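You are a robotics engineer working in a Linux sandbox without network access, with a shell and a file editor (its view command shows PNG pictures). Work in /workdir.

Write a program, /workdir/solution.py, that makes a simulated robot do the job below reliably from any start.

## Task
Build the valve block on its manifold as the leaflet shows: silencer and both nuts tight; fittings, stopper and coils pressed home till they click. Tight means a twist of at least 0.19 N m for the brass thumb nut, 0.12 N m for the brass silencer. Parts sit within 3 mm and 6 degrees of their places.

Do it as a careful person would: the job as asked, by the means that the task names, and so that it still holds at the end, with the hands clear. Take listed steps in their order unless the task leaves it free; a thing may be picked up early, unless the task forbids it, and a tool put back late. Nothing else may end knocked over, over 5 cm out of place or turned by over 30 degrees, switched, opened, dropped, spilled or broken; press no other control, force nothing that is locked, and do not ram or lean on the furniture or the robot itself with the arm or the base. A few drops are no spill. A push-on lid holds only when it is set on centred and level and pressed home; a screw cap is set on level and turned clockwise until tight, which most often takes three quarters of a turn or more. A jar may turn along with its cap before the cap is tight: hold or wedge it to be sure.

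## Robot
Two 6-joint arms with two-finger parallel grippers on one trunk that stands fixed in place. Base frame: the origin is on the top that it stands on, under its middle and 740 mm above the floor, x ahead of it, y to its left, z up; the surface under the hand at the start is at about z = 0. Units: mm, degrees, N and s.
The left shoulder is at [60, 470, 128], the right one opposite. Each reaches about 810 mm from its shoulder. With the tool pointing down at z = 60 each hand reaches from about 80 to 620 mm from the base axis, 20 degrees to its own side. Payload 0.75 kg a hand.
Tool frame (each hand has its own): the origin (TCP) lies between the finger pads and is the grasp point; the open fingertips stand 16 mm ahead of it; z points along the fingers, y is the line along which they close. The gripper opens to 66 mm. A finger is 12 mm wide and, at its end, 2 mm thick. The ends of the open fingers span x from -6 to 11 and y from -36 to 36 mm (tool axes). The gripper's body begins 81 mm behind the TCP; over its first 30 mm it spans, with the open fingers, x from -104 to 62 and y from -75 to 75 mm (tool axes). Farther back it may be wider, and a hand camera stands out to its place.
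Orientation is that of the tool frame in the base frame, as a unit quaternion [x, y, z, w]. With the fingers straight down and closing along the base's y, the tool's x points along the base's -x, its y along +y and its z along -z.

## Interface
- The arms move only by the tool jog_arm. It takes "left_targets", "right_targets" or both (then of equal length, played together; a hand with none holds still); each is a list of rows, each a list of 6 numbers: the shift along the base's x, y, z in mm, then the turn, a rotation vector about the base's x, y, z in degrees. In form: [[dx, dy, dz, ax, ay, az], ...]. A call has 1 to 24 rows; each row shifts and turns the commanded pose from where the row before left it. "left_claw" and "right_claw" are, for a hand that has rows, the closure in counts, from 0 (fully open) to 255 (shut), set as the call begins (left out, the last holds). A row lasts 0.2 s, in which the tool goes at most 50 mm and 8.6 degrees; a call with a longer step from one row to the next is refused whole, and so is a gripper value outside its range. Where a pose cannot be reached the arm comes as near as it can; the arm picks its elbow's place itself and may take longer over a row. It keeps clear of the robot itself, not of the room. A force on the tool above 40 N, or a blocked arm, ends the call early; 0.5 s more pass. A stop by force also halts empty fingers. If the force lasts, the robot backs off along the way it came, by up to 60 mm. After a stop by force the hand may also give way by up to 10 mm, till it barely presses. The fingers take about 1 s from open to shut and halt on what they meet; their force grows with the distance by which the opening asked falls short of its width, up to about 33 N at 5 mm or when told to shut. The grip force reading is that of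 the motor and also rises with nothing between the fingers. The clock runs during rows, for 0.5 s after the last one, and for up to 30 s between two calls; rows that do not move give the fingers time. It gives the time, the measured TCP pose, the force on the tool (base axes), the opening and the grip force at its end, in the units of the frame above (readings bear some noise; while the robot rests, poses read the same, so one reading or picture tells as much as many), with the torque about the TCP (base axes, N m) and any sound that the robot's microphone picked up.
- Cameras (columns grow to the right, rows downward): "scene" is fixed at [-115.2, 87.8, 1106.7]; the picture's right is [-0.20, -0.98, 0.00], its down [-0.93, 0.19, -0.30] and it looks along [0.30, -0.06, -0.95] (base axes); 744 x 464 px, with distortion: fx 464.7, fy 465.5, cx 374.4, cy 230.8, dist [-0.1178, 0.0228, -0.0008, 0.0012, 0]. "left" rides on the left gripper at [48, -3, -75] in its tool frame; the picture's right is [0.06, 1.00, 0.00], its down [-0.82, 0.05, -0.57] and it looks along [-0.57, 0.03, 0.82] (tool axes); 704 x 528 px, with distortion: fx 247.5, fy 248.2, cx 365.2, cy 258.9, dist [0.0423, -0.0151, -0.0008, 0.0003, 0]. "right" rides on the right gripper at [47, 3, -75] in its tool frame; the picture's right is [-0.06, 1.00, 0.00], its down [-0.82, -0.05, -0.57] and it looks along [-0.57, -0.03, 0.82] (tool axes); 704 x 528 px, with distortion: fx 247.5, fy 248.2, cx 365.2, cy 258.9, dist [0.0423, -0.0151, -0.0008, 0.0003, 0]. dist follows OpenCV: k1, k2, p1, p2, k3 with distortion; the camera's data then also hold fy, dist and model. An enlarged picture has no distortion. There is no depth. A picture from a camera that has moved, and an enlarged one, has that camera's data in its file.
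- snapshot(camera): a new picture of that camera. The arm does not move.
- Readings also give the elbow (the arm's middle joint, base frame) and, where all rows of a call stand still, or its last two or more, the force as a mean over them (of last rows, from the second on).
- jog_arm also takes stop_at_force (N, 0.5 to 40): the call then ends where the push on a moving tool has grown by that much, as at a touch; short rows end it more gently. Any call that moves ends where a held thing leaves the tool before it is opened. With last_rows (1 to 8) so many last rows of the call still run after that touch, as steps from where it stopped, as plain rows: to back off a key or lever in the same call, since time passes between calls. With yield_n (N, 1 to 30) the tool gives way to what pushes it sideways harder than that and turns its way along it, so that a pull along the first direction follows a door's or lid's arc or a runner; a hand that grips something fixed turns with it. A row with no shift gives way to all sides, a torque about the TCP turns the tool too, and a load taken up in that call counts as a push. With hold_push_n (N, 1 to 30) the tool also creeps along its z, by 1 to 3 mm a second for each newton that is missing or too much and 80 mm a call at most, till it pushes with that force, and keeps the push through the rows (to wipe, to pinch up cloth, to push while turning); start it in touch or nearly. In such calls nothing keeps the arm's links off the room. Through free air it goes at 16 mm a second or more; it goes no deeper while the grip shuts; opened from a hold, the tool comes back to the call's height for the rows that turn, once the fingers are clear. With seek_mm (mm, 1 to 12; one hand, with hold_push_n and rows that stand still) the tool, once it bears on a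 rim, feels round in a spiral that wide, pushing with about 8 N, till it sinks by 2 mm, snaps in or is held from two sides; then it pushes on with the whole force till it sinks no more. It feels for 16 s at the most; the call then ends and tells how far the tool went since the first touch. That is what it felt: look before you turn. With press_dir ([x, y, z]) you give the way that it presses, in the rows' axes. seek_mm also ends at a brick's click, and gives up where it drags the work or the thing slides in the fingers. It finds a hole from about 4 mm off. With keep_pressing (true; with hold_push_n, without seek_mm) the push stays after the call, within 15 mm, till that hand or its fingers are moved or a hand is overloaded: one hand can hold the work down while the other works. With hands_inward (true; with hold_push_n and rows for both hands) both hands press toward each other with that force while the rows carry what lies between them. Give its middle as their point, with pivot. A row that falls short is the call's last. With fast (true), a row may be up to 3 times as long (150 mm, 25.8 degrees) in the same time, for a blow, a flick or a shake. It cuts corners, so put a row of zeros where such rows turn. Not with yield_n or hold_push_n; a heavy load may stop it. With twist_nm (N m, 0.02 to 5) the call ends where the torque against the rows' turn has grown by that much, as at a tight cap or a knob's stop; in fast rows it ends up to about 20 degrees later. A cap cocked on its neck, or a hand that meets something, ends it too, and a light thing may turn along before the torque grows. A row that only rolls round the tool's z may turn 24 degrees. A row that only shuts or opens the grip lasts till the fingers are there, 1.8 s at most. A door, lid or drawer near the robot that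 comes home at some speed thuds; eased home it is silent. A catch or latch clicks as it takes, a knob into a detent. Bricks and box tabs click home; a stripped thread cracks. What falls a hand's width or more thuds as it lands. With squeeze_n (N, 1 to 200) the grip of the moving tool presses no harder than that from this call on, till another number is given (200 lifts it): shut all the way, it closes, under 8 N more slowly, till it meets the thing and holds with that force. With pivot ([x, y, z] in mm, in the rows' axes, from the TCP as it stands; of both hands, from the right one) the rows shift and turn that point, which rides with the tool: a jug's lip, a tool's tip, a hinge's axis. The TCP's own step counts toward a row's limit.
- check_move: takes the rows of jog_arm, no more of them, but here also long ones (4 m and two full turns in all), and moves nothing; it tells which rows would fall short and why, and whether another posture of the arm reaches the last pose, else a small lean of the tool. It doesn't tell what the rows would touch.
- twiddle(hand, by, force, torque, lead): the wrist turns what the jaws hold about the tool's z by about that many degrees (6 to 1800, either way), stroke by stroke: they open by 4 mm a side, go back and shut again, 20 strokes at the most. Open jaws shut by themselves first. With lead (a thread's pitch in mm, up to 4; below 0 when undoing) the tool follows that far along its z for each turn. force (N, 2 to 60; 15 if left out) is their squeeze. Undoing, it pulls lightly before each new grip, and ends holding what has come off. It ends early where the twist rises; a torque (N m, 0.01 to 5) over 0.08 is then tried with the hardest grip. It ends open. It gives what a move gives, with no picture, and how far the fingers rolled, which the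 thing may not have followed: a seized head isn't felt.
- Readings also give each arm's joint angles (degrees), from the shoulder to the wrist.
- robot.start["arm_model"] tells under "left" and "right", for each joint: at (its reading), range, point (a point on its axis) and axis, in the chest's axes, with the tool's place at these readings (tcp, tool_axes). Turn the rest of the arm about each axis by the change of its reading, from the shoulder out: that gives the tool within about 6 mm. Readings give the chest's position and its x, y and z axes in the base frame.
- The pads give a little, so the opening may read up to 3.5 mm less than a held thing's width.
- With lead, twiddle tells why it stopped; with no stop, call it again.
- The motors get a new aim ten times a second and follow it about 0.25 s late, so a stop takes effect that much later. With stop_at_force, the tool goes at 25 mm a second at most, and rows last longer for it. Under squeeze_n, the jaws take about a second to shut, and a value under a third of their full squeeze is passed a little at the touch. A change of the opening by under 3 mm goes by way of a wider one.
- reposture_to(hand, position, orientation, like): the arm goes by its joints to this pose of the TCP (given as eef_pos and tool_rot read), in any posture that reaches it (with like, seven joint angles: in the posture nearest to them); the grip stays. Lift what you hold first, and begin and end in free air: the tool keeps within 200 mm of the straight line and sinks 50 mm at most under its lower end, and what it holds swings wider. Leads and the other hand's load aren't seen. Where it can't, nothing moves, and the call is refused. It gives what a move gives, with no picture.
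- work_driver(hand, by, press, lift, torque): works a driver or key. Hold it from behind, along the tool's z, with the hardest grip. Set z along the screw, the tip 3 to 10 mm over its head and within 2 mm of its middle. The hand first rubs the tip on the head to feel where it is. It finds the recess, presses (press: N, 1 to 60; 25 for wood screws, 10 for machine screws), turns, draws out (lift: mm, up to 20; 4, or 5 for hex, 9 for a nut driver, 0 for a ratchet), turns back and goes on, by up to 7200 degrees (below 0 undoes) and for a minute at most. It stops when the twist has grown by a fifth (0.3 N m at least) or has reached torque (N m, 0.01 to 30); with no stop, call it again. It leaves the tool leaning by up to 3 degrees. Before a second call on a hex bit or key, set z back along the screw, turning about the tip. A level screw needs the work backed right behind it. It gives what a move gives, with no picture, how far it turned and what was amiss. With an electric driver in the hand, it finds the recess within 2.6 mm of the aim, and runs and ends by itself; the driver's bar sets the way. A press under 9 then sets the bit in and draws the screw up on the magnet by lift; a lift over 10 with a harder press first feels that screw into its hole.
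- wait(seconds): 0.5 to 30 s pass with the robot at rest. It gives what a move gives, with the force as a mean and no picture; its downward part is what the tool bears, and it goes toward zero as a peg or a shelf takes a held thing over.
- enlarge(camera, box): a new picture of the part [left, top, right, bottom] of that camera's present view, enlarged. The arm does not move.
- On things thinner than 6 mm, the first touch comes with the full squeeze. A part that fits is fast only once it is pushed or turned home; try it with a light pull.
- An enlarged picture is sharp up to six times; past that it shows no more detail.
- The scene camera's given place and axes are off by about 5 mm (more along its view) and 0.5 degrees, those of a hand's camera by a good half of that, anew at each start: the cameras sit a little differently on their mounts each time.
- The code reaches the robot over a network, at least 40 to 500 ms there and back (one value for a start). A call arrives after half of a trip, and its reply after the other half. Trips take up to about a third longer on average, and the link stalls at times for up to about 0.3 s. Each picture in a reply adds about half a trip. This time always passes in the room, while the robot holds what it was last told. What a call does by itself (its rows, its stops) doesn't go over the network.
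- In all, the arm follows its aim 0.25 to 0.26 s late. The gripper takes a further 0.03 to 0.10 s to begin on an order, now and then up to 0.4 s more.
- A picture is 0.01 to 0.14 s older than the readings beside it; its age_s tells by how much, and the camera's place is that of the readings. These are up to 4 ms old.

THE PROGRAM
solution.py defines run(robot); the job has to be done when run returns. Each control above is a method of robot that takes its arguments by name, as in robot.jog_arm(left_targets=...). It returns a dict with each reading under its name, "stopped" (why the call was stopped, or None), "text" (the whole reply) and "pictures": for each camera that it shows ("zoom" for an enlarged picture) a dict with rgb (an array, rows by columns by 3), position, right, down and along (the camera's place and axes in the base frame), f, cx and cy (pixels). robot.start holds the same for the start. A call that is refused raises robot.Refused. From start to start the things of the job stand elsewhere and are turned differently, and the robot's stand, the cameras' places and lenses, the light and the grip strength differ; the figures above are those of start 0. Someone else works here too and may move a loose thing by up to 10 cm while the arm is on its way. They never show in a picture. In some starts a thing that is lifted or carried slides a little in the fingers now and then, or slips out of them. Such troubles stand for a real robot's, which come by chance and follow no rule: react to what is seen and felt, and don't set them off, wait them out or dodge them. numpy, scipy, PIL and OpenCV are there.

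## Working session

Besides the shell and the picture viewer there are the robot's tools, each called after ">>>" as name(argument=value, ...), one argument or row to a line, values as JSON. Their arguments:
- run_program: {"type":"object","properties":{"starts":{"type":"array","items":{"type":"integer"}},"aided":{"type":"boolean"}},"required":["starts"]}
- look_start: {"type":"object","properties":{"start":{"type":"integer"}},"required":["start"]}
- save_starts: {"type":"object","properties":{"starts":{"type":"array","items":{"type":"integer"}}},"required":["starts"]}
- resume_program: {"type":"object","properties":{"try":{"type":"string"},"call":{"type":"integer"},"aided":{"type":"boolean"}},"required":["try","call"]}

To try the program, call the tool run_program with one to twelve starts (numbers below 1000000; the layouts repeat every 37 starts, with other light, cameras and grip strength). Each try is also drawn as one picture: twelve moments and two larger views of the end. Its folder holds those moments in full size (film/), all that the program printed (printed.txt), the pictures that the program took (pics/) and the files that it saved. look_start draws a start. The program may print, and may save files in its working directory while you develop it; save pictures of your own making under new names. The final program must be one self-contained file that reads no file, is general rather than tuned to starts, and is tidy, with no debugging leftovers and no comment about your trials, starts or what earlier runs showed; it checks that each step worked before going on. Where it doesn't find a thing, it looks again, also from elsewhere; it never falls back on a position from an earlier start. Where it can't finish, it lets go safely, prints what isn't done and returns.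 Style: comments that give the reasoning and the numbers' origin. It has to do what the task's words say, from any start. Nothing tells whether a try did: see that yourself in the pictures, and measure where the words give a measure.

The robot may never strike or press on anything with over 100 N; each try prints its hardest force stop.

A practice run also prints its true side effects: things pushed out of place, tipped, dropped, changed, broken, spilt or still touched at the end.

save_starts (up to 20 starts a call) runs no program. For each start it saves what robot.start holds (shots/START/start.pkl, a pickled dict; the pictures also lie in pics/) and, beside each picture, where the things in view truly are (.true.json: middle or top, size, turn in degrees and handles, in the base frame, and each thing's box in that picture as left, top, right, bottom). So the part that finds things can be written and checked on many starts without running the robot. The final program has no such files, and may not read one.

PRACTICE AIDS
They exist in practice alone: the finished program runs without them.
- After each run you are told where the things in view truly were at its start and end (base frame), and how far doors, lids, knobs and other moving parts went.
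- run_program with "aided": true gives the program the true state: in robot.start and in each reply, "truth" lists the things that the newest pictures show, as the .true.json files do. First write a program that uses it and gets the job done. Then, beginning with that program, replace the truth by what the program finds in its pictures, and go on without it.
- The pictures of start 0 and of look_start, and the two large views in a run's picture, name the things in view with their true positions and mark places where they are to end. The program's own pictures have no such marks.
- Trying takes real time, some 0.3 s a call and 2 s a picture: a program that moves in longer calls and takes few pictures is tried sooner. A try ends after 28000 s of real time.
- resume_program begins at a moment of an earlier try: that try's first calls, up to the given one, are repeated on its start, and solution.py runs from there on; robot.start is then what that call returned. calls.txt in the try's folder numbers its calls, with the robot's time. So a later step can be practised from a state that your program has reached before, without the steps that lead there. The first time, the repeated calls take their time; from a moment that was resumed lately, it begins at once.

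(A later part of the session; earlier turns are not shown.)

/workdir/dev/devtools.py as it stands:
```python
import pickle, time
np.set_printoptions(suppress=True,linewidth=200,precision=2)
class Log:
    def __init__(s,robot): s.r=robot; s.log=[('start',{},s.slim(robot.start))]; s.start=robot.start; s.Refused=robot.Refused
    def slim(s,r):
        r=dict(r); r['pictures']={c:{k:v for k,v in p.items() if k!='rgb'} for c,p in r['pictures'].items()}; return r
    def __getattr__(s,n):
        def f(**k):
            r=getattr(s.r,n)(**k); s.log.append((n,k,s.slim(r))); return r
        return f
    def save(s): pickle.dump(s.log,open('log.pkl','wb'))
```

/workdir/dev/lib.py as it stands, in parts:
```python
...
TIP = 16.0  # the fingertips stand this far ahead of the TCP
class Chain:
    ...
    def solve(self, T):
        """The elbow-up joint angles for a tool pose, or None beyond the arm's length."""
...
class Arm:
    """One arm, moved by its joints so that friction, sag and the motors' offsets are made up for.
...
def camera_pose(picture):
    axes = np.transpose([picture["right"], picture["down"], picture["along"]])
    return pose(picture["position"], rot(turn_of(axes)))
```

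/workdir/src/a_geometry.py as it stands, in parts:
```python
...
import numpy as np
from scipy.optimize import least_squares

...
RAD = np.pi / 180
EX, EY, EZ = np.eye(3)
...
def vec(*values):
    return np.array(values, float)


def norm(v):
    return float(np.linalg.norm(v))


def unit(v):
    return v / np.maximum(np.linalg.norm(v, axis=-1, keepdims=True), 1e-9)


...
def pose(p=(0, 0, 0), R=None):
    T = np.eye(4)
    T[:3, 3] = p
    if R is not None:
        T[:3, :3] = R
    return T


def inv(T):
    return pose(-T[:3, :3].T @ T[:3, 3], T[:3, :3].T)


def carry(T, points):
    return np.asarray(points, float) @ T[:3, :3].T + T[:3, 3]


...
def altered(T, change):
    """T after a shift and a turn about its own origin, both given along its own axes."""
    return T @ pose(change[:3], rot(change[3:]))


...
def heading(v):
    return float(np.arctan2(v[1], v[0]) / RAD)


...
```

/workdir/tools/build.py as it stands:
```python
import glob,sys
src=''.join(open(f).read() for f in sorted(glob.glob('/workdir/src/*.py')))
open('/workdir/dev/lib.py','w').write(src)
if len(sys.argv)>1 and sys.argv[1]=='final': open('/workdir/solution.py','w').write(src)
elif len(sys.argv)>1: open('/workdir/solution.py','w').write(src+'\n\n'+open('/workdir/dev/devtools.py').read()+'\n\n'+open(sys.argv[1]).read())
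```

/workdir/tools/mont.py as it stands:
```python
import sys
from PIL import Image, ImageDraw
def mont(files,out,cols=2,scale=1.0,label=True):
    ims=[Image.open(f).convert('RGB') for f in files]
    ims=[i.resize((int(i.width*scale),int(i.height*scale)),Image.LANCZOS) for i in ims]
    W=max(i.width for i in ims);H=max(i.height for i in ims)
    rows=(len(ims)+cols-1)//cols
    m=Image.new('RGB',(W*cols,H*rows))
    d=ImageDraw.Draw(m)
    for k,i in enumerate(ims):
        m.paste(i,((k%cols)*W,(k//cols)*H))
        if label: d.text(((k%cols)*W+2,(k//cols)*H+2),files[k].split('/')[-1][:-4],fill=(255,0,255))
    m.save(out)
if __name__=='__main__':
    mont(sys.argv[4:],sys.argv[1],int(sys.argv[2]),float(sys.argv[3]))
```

View /tmp/m.png

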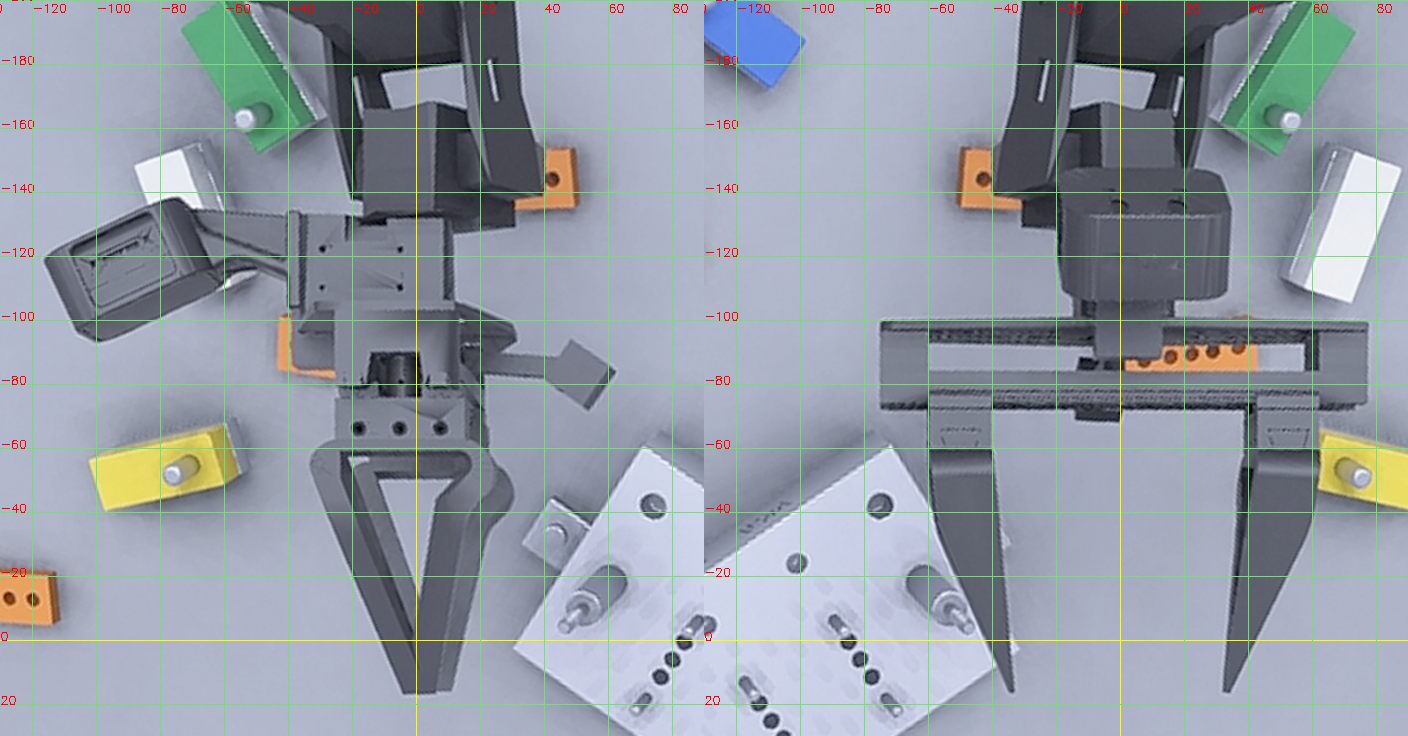

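```bash
cd /workdir
sed -i 's/^from scipy.optimize import least_squares/from scipy.ndimage import maximum_filter1d\nfrom scipy.optimize import least_squares\nfrom scipy.spatial import ConvexHull/' src/a_geometry.py
cat > src/c_shapes.py <<'E'


# ----------------------------------------------------------------------------------------------
# Shapes, as unions of convex solids. Sizes were measured in enlarged pictures.
# ----------------------------------------------------------------------------------------------

def ring(radius, z, count, x=0.0, y=0.0):
    a = (np.arange(count) + 0.5) * 2 * np.pi / count
    return np.c_[x + radius * np.cos(a), y + radius * np.sin(a), np.full(count, float(z))]


def ring_edge(radius, z, spacing, x=0.0, y=0.0):
    """Points of a level circle, and its direction at each."""
    points = ring(radius, z, max(10, int(2 * np.pi * radius / spacing)), x, y)
    return points, np.cross(EZ, unit(points - (x, y, z)))


def straight_edge(a, b, spacing):
    count = max(2, int(norm(b - a) / spacing))
    return a + (b - a) * (np.arange(count)[:, None] + 0.5) / count, np.tile(unit(b - a), (count, 1))


class Solid:
    """A convex solid, kept as its corners and its faces' planes."""

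    def __init__(self, corners, colour=None):
        self.corners, self.colour = np.array(corners, float), colour
        self.planes = np.unique(ConvexHull(self.corners).equations.round(5), axis=0)
        self.middle = self.corners.mean(0)
        self.radius = np.linalg.norm(self.corners - self.middle, axis=1).max()

    def distance(self, points):
        """How far points lie outside (exact before a face, too small before an edge)."""
        return (points @ self.planes[:, :3].T + self.planes[:, 3]).max(-1)

    def hides(self, points, eye, grow):
        """Whether the solid, grown by so much, lies between each point and the eye."""
        start = points @ self.planes[:, :3].T + self.planes[:, 3] - grow
        rate = self.planes[:, :3] @ eye + self.planes[:, 3] - grow - start
        cut = -start / np.where(abs(rate) < 1e-9, 1e-9, rate)
        enter = np.where(rate < 0, cut, 0).max(1, initial=0)
        leave = np.where(rate >= 0, cut, 1).min(1, initial=1)
        return enter < leave

    def edges(self, eye, spacing):
        return []


class Box(Solid):
    def __init__(self, x, y, z, colour=None):
        super().__init__(list(itertools.product(x, y, z)), colour)
        self.ends = np.array([x, y, z], float)

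    def edges(self, eye, spacing):
        facing = np.c_[eye < self.ends[:, 0], eye > self.ends[:, 1]]
        found = []
        for along, i, j in itertools.product(range(3), (0, 1), (0, 1)):
            first, second = (along + 1) % 3, (along + 2) % 3
            if facing[first, i] or facing[second, j]:
                ends = np.zeros((2, 3))
                ends[:, along], ends[:, first], ends[:, second] = self.ends[along], self.ends[first, i], self.ends[second, j]
                found.append(straight_edge(*ends, spacing))
        return found

    def surface(self, spacing):
        grid = np.stack(np.meshgrid(*[np.linspace(a, b, int((b - a) / spacing) + 2) for a, b in self.ends]), -1)
        grid = grid.reshape(-1, 3)
        return grid[self.distance(grid) > -1e-6]


class Round(Solid):
    """An upright cylinder or cone."""

    def __init__(self, radius, z, colour=None, top_radius=None, x=0.0, y=0.0):
        self.radii, self.z, self.at = (radius, top_radius or radius), z, (x, y)
        super().__init__(np.vstack([ring(r, h, 20, x, y) for r, h in zip(self.radii, z)]), colour)

    def edges(self, eye, spacing):
        found = [ring_edge(r, h, spacing, *self.at) for r, h in zip(self.radii, self.z)]
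        # The sides' outline lies where a plane through the eye touches the cone.
        away = eye[:2] - self.at
        widening = (self.radii[1] - self.radii[0]) / (self.z[1] - self.z[0])
        share = (self.radii[0] + widening * (eye[2] - self.z[0])) / max(norm(away), 1e-6)
        for sign in (-1, 1) if abs(share) < 0.9 else ():
            a = heading(away) * RAD + sign * np.arccos(share)
            ends = [vec(self.at[0] + r * np.cos(a), self.at[1] + r * np.sin(a), h) for r, h in zip(self.radii, self.z)]
            found.append(straight_edge(*ends, spacing))
        return found

    def surface(self, spacing):
        count = int((self.z[1] - self.z[0]) / spacing) + 2
        rings = [ring_edge(r, h, spacing, *self.at)[0]
                 for r, h in zip(np.linspace(*self.radii, count), np.linspace(*self.z, count))]
        return np.vstack(rings + [[[*self.at, h] for h in self.z]])


class Shape:
    """Solids and the circles (x, y, z, radius) that show on them. Upright, it stands on z = 0."""

    def __init__(self, solids, circles=(), spacing=4.0):
        self.solids, self.circles = solids, circles
        self.corners = np.vstack([s.corners for s in solids])
        self.middle = (self.corners.min(0) + self.corners.max(0)) / 2
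        self.radius = np.linalg.norm(self.corners - self.middle, axis=1).max()
        self.height = self.corners[:, 2].max()
        self.skin = np.vstack([s.surface(spacing) for s in solids])

    def edges(self, eye, spacing):
        """Points and directions of the edges that an eye sees, all in the shape's own frame."""
        found = [edge for solid in self.solids for edge in solid.edges(eye, spacing)]
        found += [ring_edge(r, z, spacing * 0.7, x, y) for x, y, z, r in self.circles]
        points, directions = (np.vstack(part) for part in zip(*found))
        seen = ~np.any([solid.hides(points, eye, -0.2) for solid in self.solids], 0)
        return points[seen], directions[seen]


# The manifold's frame has its origin on the top face, in the middle of the rows of ports.
DECK = 25.0  # height of that face over the table
STATIONS = (63.0, 21.0, -21.0, -63.0)  # y of the four valves, from the left
FRONT = -48.0  # x of the holes for silencer, fittings and stopper
EXHAUST = 102.0  # y of the silencer's hole
MANIFOLD_FACE = Shape([Box((-66, 36), (-118, 118), (-DECK, 0))],
                      [(x, y, 0, 3.25) for x in (-9, 0, 9) for y in STATIONS]
                      + [(FRONT, y, 0, 4.05) for y in STATIONS] + [(FRONT, EXHAUST, 0, 5.1)], 6.0)
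MANIFOLD_PINS = Shape([Round(2.3, (0, 14), x=x, y=y) for x in (-20, 20) for y in STATIONS]
                      + [Round(r, z, x=-8, y=y) for y in (-100, 100) for r, z in ((7, (0, 36)), (3, (36, 62)))])


def finger(side):
    """A finger's hull at zero opening: x from, x to, inner and outer y, for four heights z."""
    levels = ((TIP, -5, 7, 0, 2), (0, -11, 13, 1.3, 8.5), (-45, -31, 30, 5, 27), (-73, -33, 27, 6, 28))
    return Solid([(x, side * y, z) for z, x0, x1, y0, y1 in levels for x in (x0, x1) for y in (y0, y1)])


FINGERS = {side: finger(side) for side in (-1, 1)}
HAND_BODY = (Box((-40, 31), (-77, 77), (-102, -72)),  # the rail of the fingers
             Box((25, 63), (-12, 12), (-94, -71)),  # the hand's camera
             Box((-117, -35), (-32, 32), (-140, -91)),  # the bracket opposite
             Box((-42, 40), (-40, 40), (-230, -100)))  # the wrist


def fingers_at(T, opening):
    return [(FINGERS[side], T @ pose((0, side * opening / 2, 0))) for side in FINGERS]
E
cat > src/d_vision.py <<'E'


# ----------------------------------------------------------------------------------------------
# Pictures, and fitting a known shape to the edges in one
# ----------------------------------------------------------------------------------------------

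class View:
    """A picture with its lens and the best guess T at its camera's true pose."""

    def __init__(self, picture, T=None):
        self.rgb = picture["rgb"]
        self.size = np.array(self.rgb.shape[1::-1])
        self.focal = vec(picture["f"], picture.get("fy", picture["f"]))
        self.centre = vec(picture["cx"], picture["cy"])
        self.dist = np.array(picture.get("dist", np.zeros(5)), float)
        self.T = camera_pose(picture) if T is None else T
        self.smooth = cv2.GaussianBlur(self.rgb.astype(np.float32), (0, 0), 0.7)
        self.blockers = []  # (solid, pose) of what rides in front of the camera

    def project(self, points):
        local = carry(inv(self.T), points)
        depth = np.maximum(local[..., 2], 1.0)
        x, y = local[..., 0] / depth, local[..., 1] / depth
        k1, k2, p1, p2, k3 = self.dist
        r2 = np.minimum(x * x + y * y, 3.5)  # past the picture's corners the polynomial turns back
        gain = 1 + r2 * (k1 + r2 * (k2 + r2 * k3))
        bent = np.stack([x * gain + 2 * p1 * x * y + p2 * (r2 + 2 * x * x),
                         y * gain + p1 * (r2 + 2 * y * y) + 2 * p2 * x * y], -1)
        return bent * self.focal + self.centre

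    def rays(self, pixels):
        flat = (np.asarray(pixels, float).reshape(-1, 1, 2) - self.centre) / self.focal
        flat = cv2.undistortPointsIter(flat, np.eye(3), self.dist, None, None, (3, 20, 1e-7))[:, 0]
        return np.c_[flat, np.ones(len(flat))] @ self.T[:3, :3].T

    def on_level(self, pixels, z):
        rays = self.rays(pixels)
        return self.T[:3, 3] + rays * (z - self.T[2, 3]) / np.minimum(rays[:, 2:], -1e-3)

    def scale_at(self, point):
        """Pixels to the millimetre."""
        return self.focal[0] / max(carry(inv(self.T), point)[2], 1.0)

    def inside(self, pixels, border=0):
        return ((pixels >= border) & (pixels <= self.size - 1 - border)).all(-1)

    def hidden(self, points, blockers, grow):
        covered = np.zeros(len(points), bool)
        for solid, T in blockers:
            back = inv(T)
            covered |= solid.hides(carry(back, points), carry(back, self.T[:3, 3]), grow)
        return covered

    def sample(self, pixels):
        pixels = pixels.astype(np.float32)
        return cv2.remap(self.smooth, pixels[..., 0], pixels[..., 1], cv2.INTER_LINEAR, borderMode=cv2.BORDER_REPLICATE)

    def contrast(self, pixels, normals, offsets):
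        """The change of colour per pixel along each normal, at the given even offsets."""
        step = offsets[1] - offsets[0]
        wide = np.r_[offsets[0] - step, offsets, offsets[-1] + step]
        spots = pixels[:, None] + normals[:, None] * wide[:, None]
        along = normals[:, None, ::-1] * (-1.5, 1.5)  # a mean along the edge quiets the grain
        colours = (self.sample(spots - along) + self.sample(spots) + self.sample(spots + along)) / 3
        return np.linalg.norm(colours[:, 2:] - colours[:, :-2], axis=-1) / (2 * step)


class Fit:
    """The pose at which a shape's edges lie best on a picture's.

    spread gives how far the guess may be off, along and about the axes of the frame pivot, which
    rides with the shape. A random search picks the right edges; least squares then polish.
    T is the result, support the share of the visible edges found, and sharpness the inverse
    covariance that the picture alone gives, in the pivot's frame.
    """

    def __init__(self, view, shape, guess, spread, blockers=(), pivot=None, grow=0.7):
        self.view, self.shape, self.grow = view, shape, grow
        self.blockers = list(view.blockers) + list(blockers)
        self.pivot = pose(shape.middle) if pivot is None else pivot
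        self.guess, self.spread = guess, np.maximum(np.array(spread, float), 1e-4)
        self.spacing = max(5 / view.scale_at(carry(guess, shape.middle)), shape.radius / 45)
        self.T, self.support, self.count, self.sharpness = guess, 0.0, 0, np.zeros((6, 6))
        change = np.zeros(6)
        if len(self.outline(change)[0]) < 15:
            return
        change = self.search(self.search(change, self.spread), self.spread / 4)
        for window in (3.0, 2.0, 1.5, 1.5):
            change = self.polish(change, window)
        self.change, self.T = change, self.placed(change)

    def placed(self, change):
        return altered(self.guess @ self.pivot, change) @ inv(self.pivot)

    def outline(self, change):
        """Pixels and normals of the visible edges, and how they move along those with the pose."""
        view, T = self.view, self.placed(change)
        points, directions = self.shape.edges(carry(inv(T), view.T[:3, 3]), self.spacing)
        world = carry(T, points)
        keep = view.inside(view.project(world), 4) & ~view.hidden(world, self.blockers, self.grow)
        points, directions, pixels = points[keep], directions[keep], view.project(world[keep])
        normals = unit(view.project(carry(T, points + 0.05 * directions)) - pixels)[:, ::-1] * (1, -1)
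        slopes = [((view.project(carry(self.placed(change + 0.01 * e), points)) - pixels) * normals).sum(1) / 0.01
                  for e in np.eye(6)]
        return pixels, normals, np.transpose(slopes)

    def search(self, change, spread):
        pixels, normals, slopes = self.outline(change)
        if len(pixels) < 15:
            return change
        swings = np.linalg.norm(slopes * spread, axis=1)
        reach = int(np.clip(2.8 * swings.max(), 4, 90))
        strength = np.tanh(self.view.contrast(pixels, normals, np.arange(-reach, reach + 1.0)) / 9)
        rows, random = np.arange(len(pixels)), np.random.default_rng(0)
        best, width = np.zeros((1, 6)), 1.2
        for _ in range(7):  # the fittest poses breed, in ever smaller steps
            blur = 1 + 2 * int(np.median(swings) * width / 6)
            table = cv2.blur(maximum_filter1d(strength, blur, axis=1), (max(3, blur), 1))
            trials = best[random.integers(len(best), size=700)] + random.normal(size=(700, 6)) * spread * width
            trials[:len(best)] = best
            columns = np.clip(np.rint(trials @ slopes.T).astype(int) + reach, 0, 2 * reach)
            score = table[rows, columns].mean(1) - 0.004 * (((change + trials) / self.spread) ** 2).sum(1)
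            best, width = trials[np.argsort(-score)[:12]], width * 0.55
        return change + best[0]

    def polish(self, change, window):
        pixels, normals, slopes = self.outline(change)
        self.count = len(pixels)
        if self.count < 15:
            return change
        offsets = np.arange(-window - 1, window + 1.01, 0.5)
        strength = self.view.contrast(pixels, normals, offsets)
        rows, peak = np.arange(self.count), 2 + strength[:, 2:-2].argmax(1)
        before, top, after = (strength[rows, peak + k] for k in (-2, 0, 2))
        found = (top > 3.0) & (top >= np.maximum(before, after))
        miss = offsets[peak] + np.clip(0.5 * (before - after) / np.minimum(before - 2 * top + after, -1e-3), -0.5, 0.5)
        step, trust = np.zeros(6), found * np.tanh(top / 12)
        for _ in range(4):
            weight = trust / (1 + ((miss - slopes @ step) / (window / 3)) ** 2)
            self.sharpness = slopes.T @ (slopes * weight[:, None])  # as if each point were good to 1 px
            step = np.linalg.solve(self.sharpness + np.diag(self.spread ** -2),
                                   slopes.T @ (weight * miss) - change / self.spread ** 2)
        self.good = found & (abs(miss - slopes @ step) < 1.0)
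        self.support, self.pixels = self.good.mean(), pixels
        return change + step
E
cat > dev/draw.py <<'E'
from lib import *
import json,pickle,glob
np.set_printoptions(suppress=True,linewidth=200,precision=2)
def load(f):
    p=json.load(open(f[:-4]+'.json')); p['rgb']=cv2.imread(f)[...,::-1].copy(); return p
def overlay(im,view,shape,T,col=(0,255,0),s=1,blockers=()):
    pts,_=shape.edges(carry(inv(T),view.T[:3,3]),3/view.scale_at(carry(T,shape.middle)))
    W=carry(T,pts);W=W[~view.hidden(W,list(view.blockers)+list(blockers),0)]
    for u,v in view.project(W):
        if 0<=u<view.size[0] and 0<=v<view.size[1]: cv2.circle(im,(int(((u+.5)*s-.5)*16),int(((v+.5)*s-.5)*16)),8,col,-1,cv2.LINE_AA,4)
    return im
def save(im,f='/tmp/m.png'): cv2.imwrite(f,im[...,::-1])
def grid(ims,cols):
    H=max(i.shape[0] for i in ims);W=max(i.shape[1] for i in ims);m=np.zeros((H*(-(-len(ims)//cols)),W*cols,3),np.uint8)
    for k,i in enumerate(ims): m[k//cols*H:k//cols*H+i.shape[0],k%cols*W:k%cols*W+i.shape[1]]=i
    return m
E
cat > dev/e10.py <<'E'
from draw import *
import time
d='/workdir/runs/005_start0/';log=pickle.load(open(d+'log.pkl','rb'))
class Rb: start=log[0][2]
A={h:Arm(Rb,h) for h in ('left','right')}
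fs=sorted(glob.glob(d+'pics/*left.png')+glob.glob(d+'pics/*right.png'))[2:]
M=pose([362.3,79.8,DECK]);ims=[]
for f in fs[::3]:
    p=load(f);a=A['left' if 'left' in f else 'right'];v=View(p);v.blockers=fingers_at(v.T@inv(a.given_mount),66)
    t=time.time();F=Fit(v,MANIFOLD_FACE,M,[7,7,6,3,3,3],[(s,M) for s in MANIFOLD_PINS.solids],pivot=inv(M)@v.T,grow=2)
    print(f[-13:],F.count,round(F.support,2),F.change,round(time.time()-t,2))
    ims.append(overlay(overlay(p['rgb'].copy(),v,MANIFOLD_FACE,F.T),v,MANIFOLD_PINS,F.T,(255,0,0))[:300])
save(grid([ims[i] for i in (0,4,6,10,11,14)],2))
E
python3 tools/build.py; cd dev; python3 e10.py
```

```text
/011_left.png 319 0.99 [-0.43 -9.91 -3.13 -1.57 -1.83  3.  ] 0.06
/018_left.png 285 0.99 [ 1.38 -3.42 -1.48 -0.16 -1.94  3.06] 0.05
/025_left.png 265 0.99 [ 1.48 -2.85 -1.39  0.02 -2.06  3.11] 0.05
/031_left.png 278 0.99 [ 1.19 -2.97 -1.5  -0.02 -1.87  3.13] 0.05
/038_left.png 290 0.99 [ 0.59 -2.7  -1.17 -0.04 -1.91  3.02] 0.05
/045_left.png 313 0.99 [ 0.36 -3.14 -1.54 -0.11 -1.92  2.9 ] 0.05
/052_left.png 229 1.0 [ 3.21 -1.79 -1.47  0.5  -2.56  2.69] 0.04
/059_left.png 258 0.99 [ 0.67 -1.82 -0.73  0.29 -1.78  3.13] 0.05
/065_left.png 266 0.99 [ 0.86 -2.21 -1.04  0.26 -1.77  3.21] 0.05
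076_right.png 270 0.99 [  5.82 -16.07   1.    -5.    -1.05   0.89] 0.05
082_right.png 340 0.9 [ 8.05 -5.92  2.99 -3.41 -1.7  -0.98] 0.05
089_right.png 293 0.94 [ 4.69 -6.58  2.88 -3.42 -0.83 -1.63] 0.05
096_right.png 209 0.88 [ 6.84 -5.44  1.84 -3.58 -1.28 -0.84] 0.05
103_right.png 119 0.73 [-1.97 -6.7   7.58  0.31  1.94  0.72] 0.04
109_right.png 272 1.0 [ 6.58 -7.    1.3  -3.7  -0.99 -0.2 ] 0.05
116_right.png 123 1.0 [-4.06 -5.49  4.56 -1.07  2.32  1.43] 0.04
123_right.png 205 0.89 [ 5.37  4.95  6.41 -0.02 -2.67 -1.82] 0.04
130_right.png 172 0.88 [ 7.17  4.05  4.43 -1.15 -2.36 -2.33] 0.04
```

View /tmp/m.png

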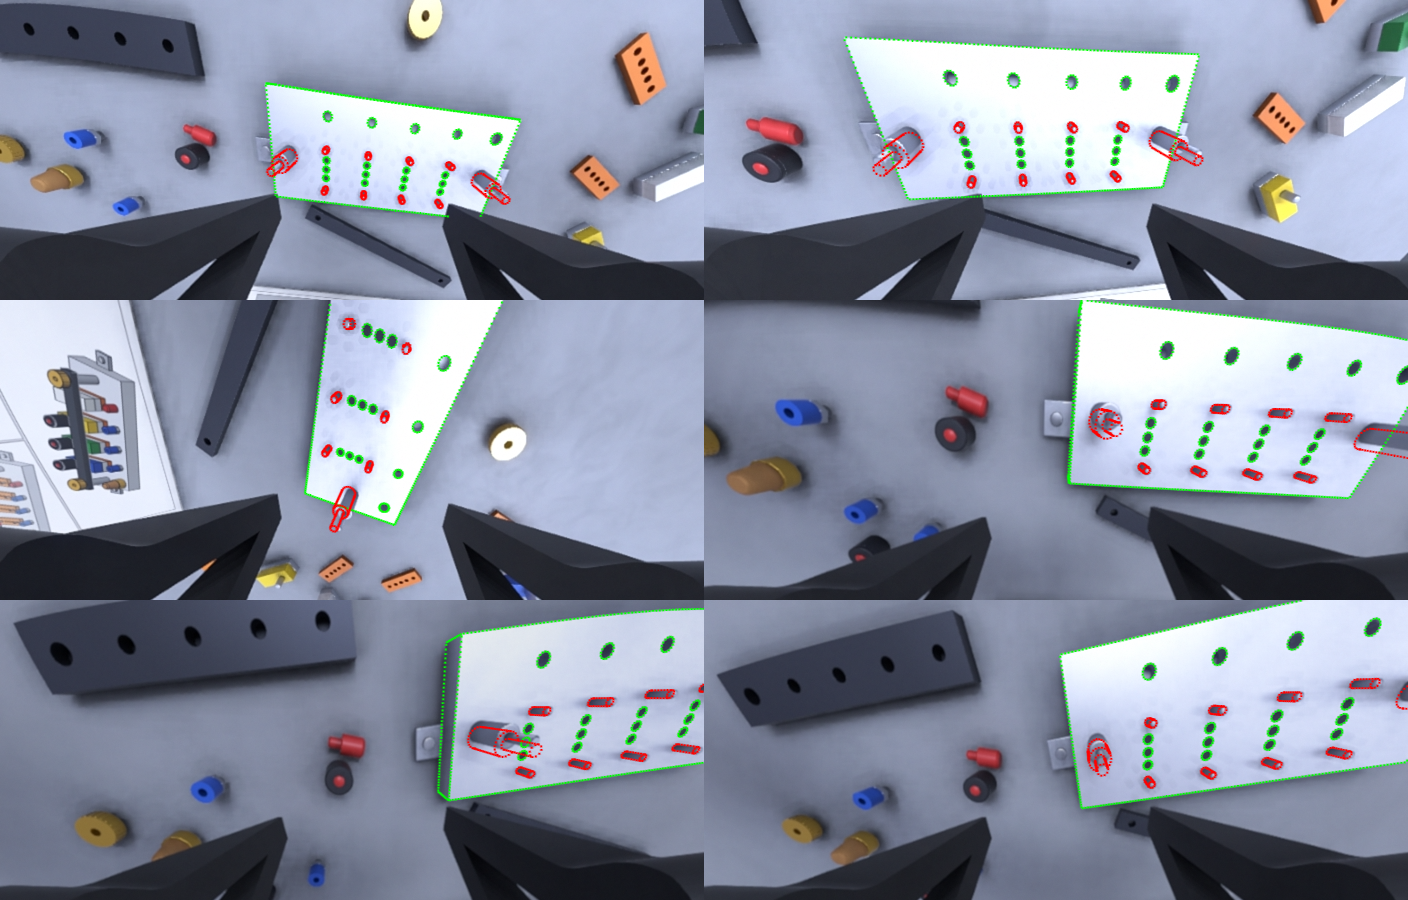

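```bash
cd /workdir && ls -la . src dev tools runs
```

```text
.:
total 56
drwxr-xr-x  9 agent agent  4096 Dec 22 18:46 .
drwxr-xr-x 22 root  root   4096 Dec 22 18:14 ..
drwxr-xr-x  3 agent agent  4096 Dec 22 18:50 dev
drwxr-xr-x  2 agent agent  4096 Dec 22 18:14 pics
drwxr-xr-x  9 agent agent  4096 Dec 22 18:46 runs
drwxr-xr-x 39 agent agent  4096 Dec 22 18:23 shots
-rw-r--r--  1 agent agent 15745 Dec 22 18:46 solution.py
drwxr-xr-x  2 agent agent  4096 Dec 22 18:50 src
drwxr-xr-x  3 agent agent  4096 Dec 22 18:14 start0
drwxr-xr-x  2 agent agent  4096 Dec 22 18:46 tools

dev:
total 104
drwxr-xr-x 3 agent agent  4096 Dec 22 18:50 .
drwxr-xr-x 9 agent agent  4096 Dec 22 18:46 ..
drwxr-xr-x 2 agent agent  4096 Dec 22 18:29 __pycache__
-rw-r--r-- 1 agent agent  2395 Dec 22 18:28 base0.py
-rw-r--r-- 1 agent agent   550 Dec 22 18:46 devtools.py
-rw-r--r-- 1 agent agent   920 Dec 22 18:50 draw.py
-rw-r--r-- 1 agent agent   506 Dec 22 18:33 e1.py
-rw-r--r-- 1 agent agent   761 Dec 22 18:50 e10.py
-rw-r--r-- 1 agent agent   613 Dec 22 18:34 e2.py
-rw-r--r-- 1 agent agent  1707 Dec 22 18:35 e3.py
-rw-r--r-- 1 agent agent   612 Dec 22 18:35 e4.py
-rw-r--r-- 1 agent agent   892 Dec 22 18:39 e5.py
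-rw-r--r-- 1 agent agent  1343 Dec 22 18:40 e6.py
-rw-r--r-- 1 agent agent  1394 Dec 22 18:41 e7.py
-rw-r--r-- 1 agent agent  1820 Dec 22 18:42 e8.py
-rw-r--r-- 1 agent agent  1174 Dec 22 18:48 e9.py
-rw-r--r-- 1 agent agent  2319 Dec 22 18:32 geo0.py
-rw-r--r-- 1 agent agent 28418 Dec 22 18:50 lib.py
-rw-r--r-- 1 agent agent  4074 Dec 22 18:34 v0.py
-rw-r--r-- 1 agent agent  1707 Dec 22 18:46 x1.py

runs:
total 36
drwxr-xr-x 9 agent agent 4096 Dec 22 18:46 .
drwxr-xr-x 9 agent agent 4096 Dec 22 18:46 ..
drwxr-xr-x 4 agent agent 4096 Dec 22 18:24 003_start0
drwxr-xr-x 4 agent agent 4096 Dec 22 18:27 004_start0
drwxr-xr-x 4 agent agent 4096 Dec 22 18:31 005_start0
drwxr-xr-x 4 agent agent 4096 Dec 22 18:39 006_start0
drwxr-xr-x 4 agent agent 4096 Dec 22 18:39 006_start1
drwxr-xr-x 4 agent agent 4096 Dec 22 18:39 006_start2
drwxr-xr-x 4 agent agent 4096 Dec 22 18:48 007_start0

src:
total 40
drwxr-xr-x 2 agent agent  4096 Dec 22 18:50 .
drwxr-xr-x 9 agent agent  4096 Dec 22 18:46 ..
-rw-r--r-- 1 agent agent  2420 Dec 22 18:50 a_geometry.py
-rw-r--r-- 1 agent agent 11144 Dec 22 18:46 b_arm.py
-rw-r--r-- 1 agent agent  6998 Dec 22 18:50 c_shapes.py
-rw-r--r-- 1 agent agent  7856 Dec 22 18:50 d_vision.py

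tools:
total 20
drwxr-xr-x 2 agent agent 4096 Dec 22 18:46 .
drwxr-xr-x 9 agent agent 4096 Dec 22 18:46 ..
-rw-r--r-- 1 agent agent  369 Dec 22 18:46 build.py
-rw-r--r-- 1 agent agent  680 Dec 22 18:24 mont.py
-rw-r--r-- 1 agent agent 1142 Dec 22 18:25 topview.py
```

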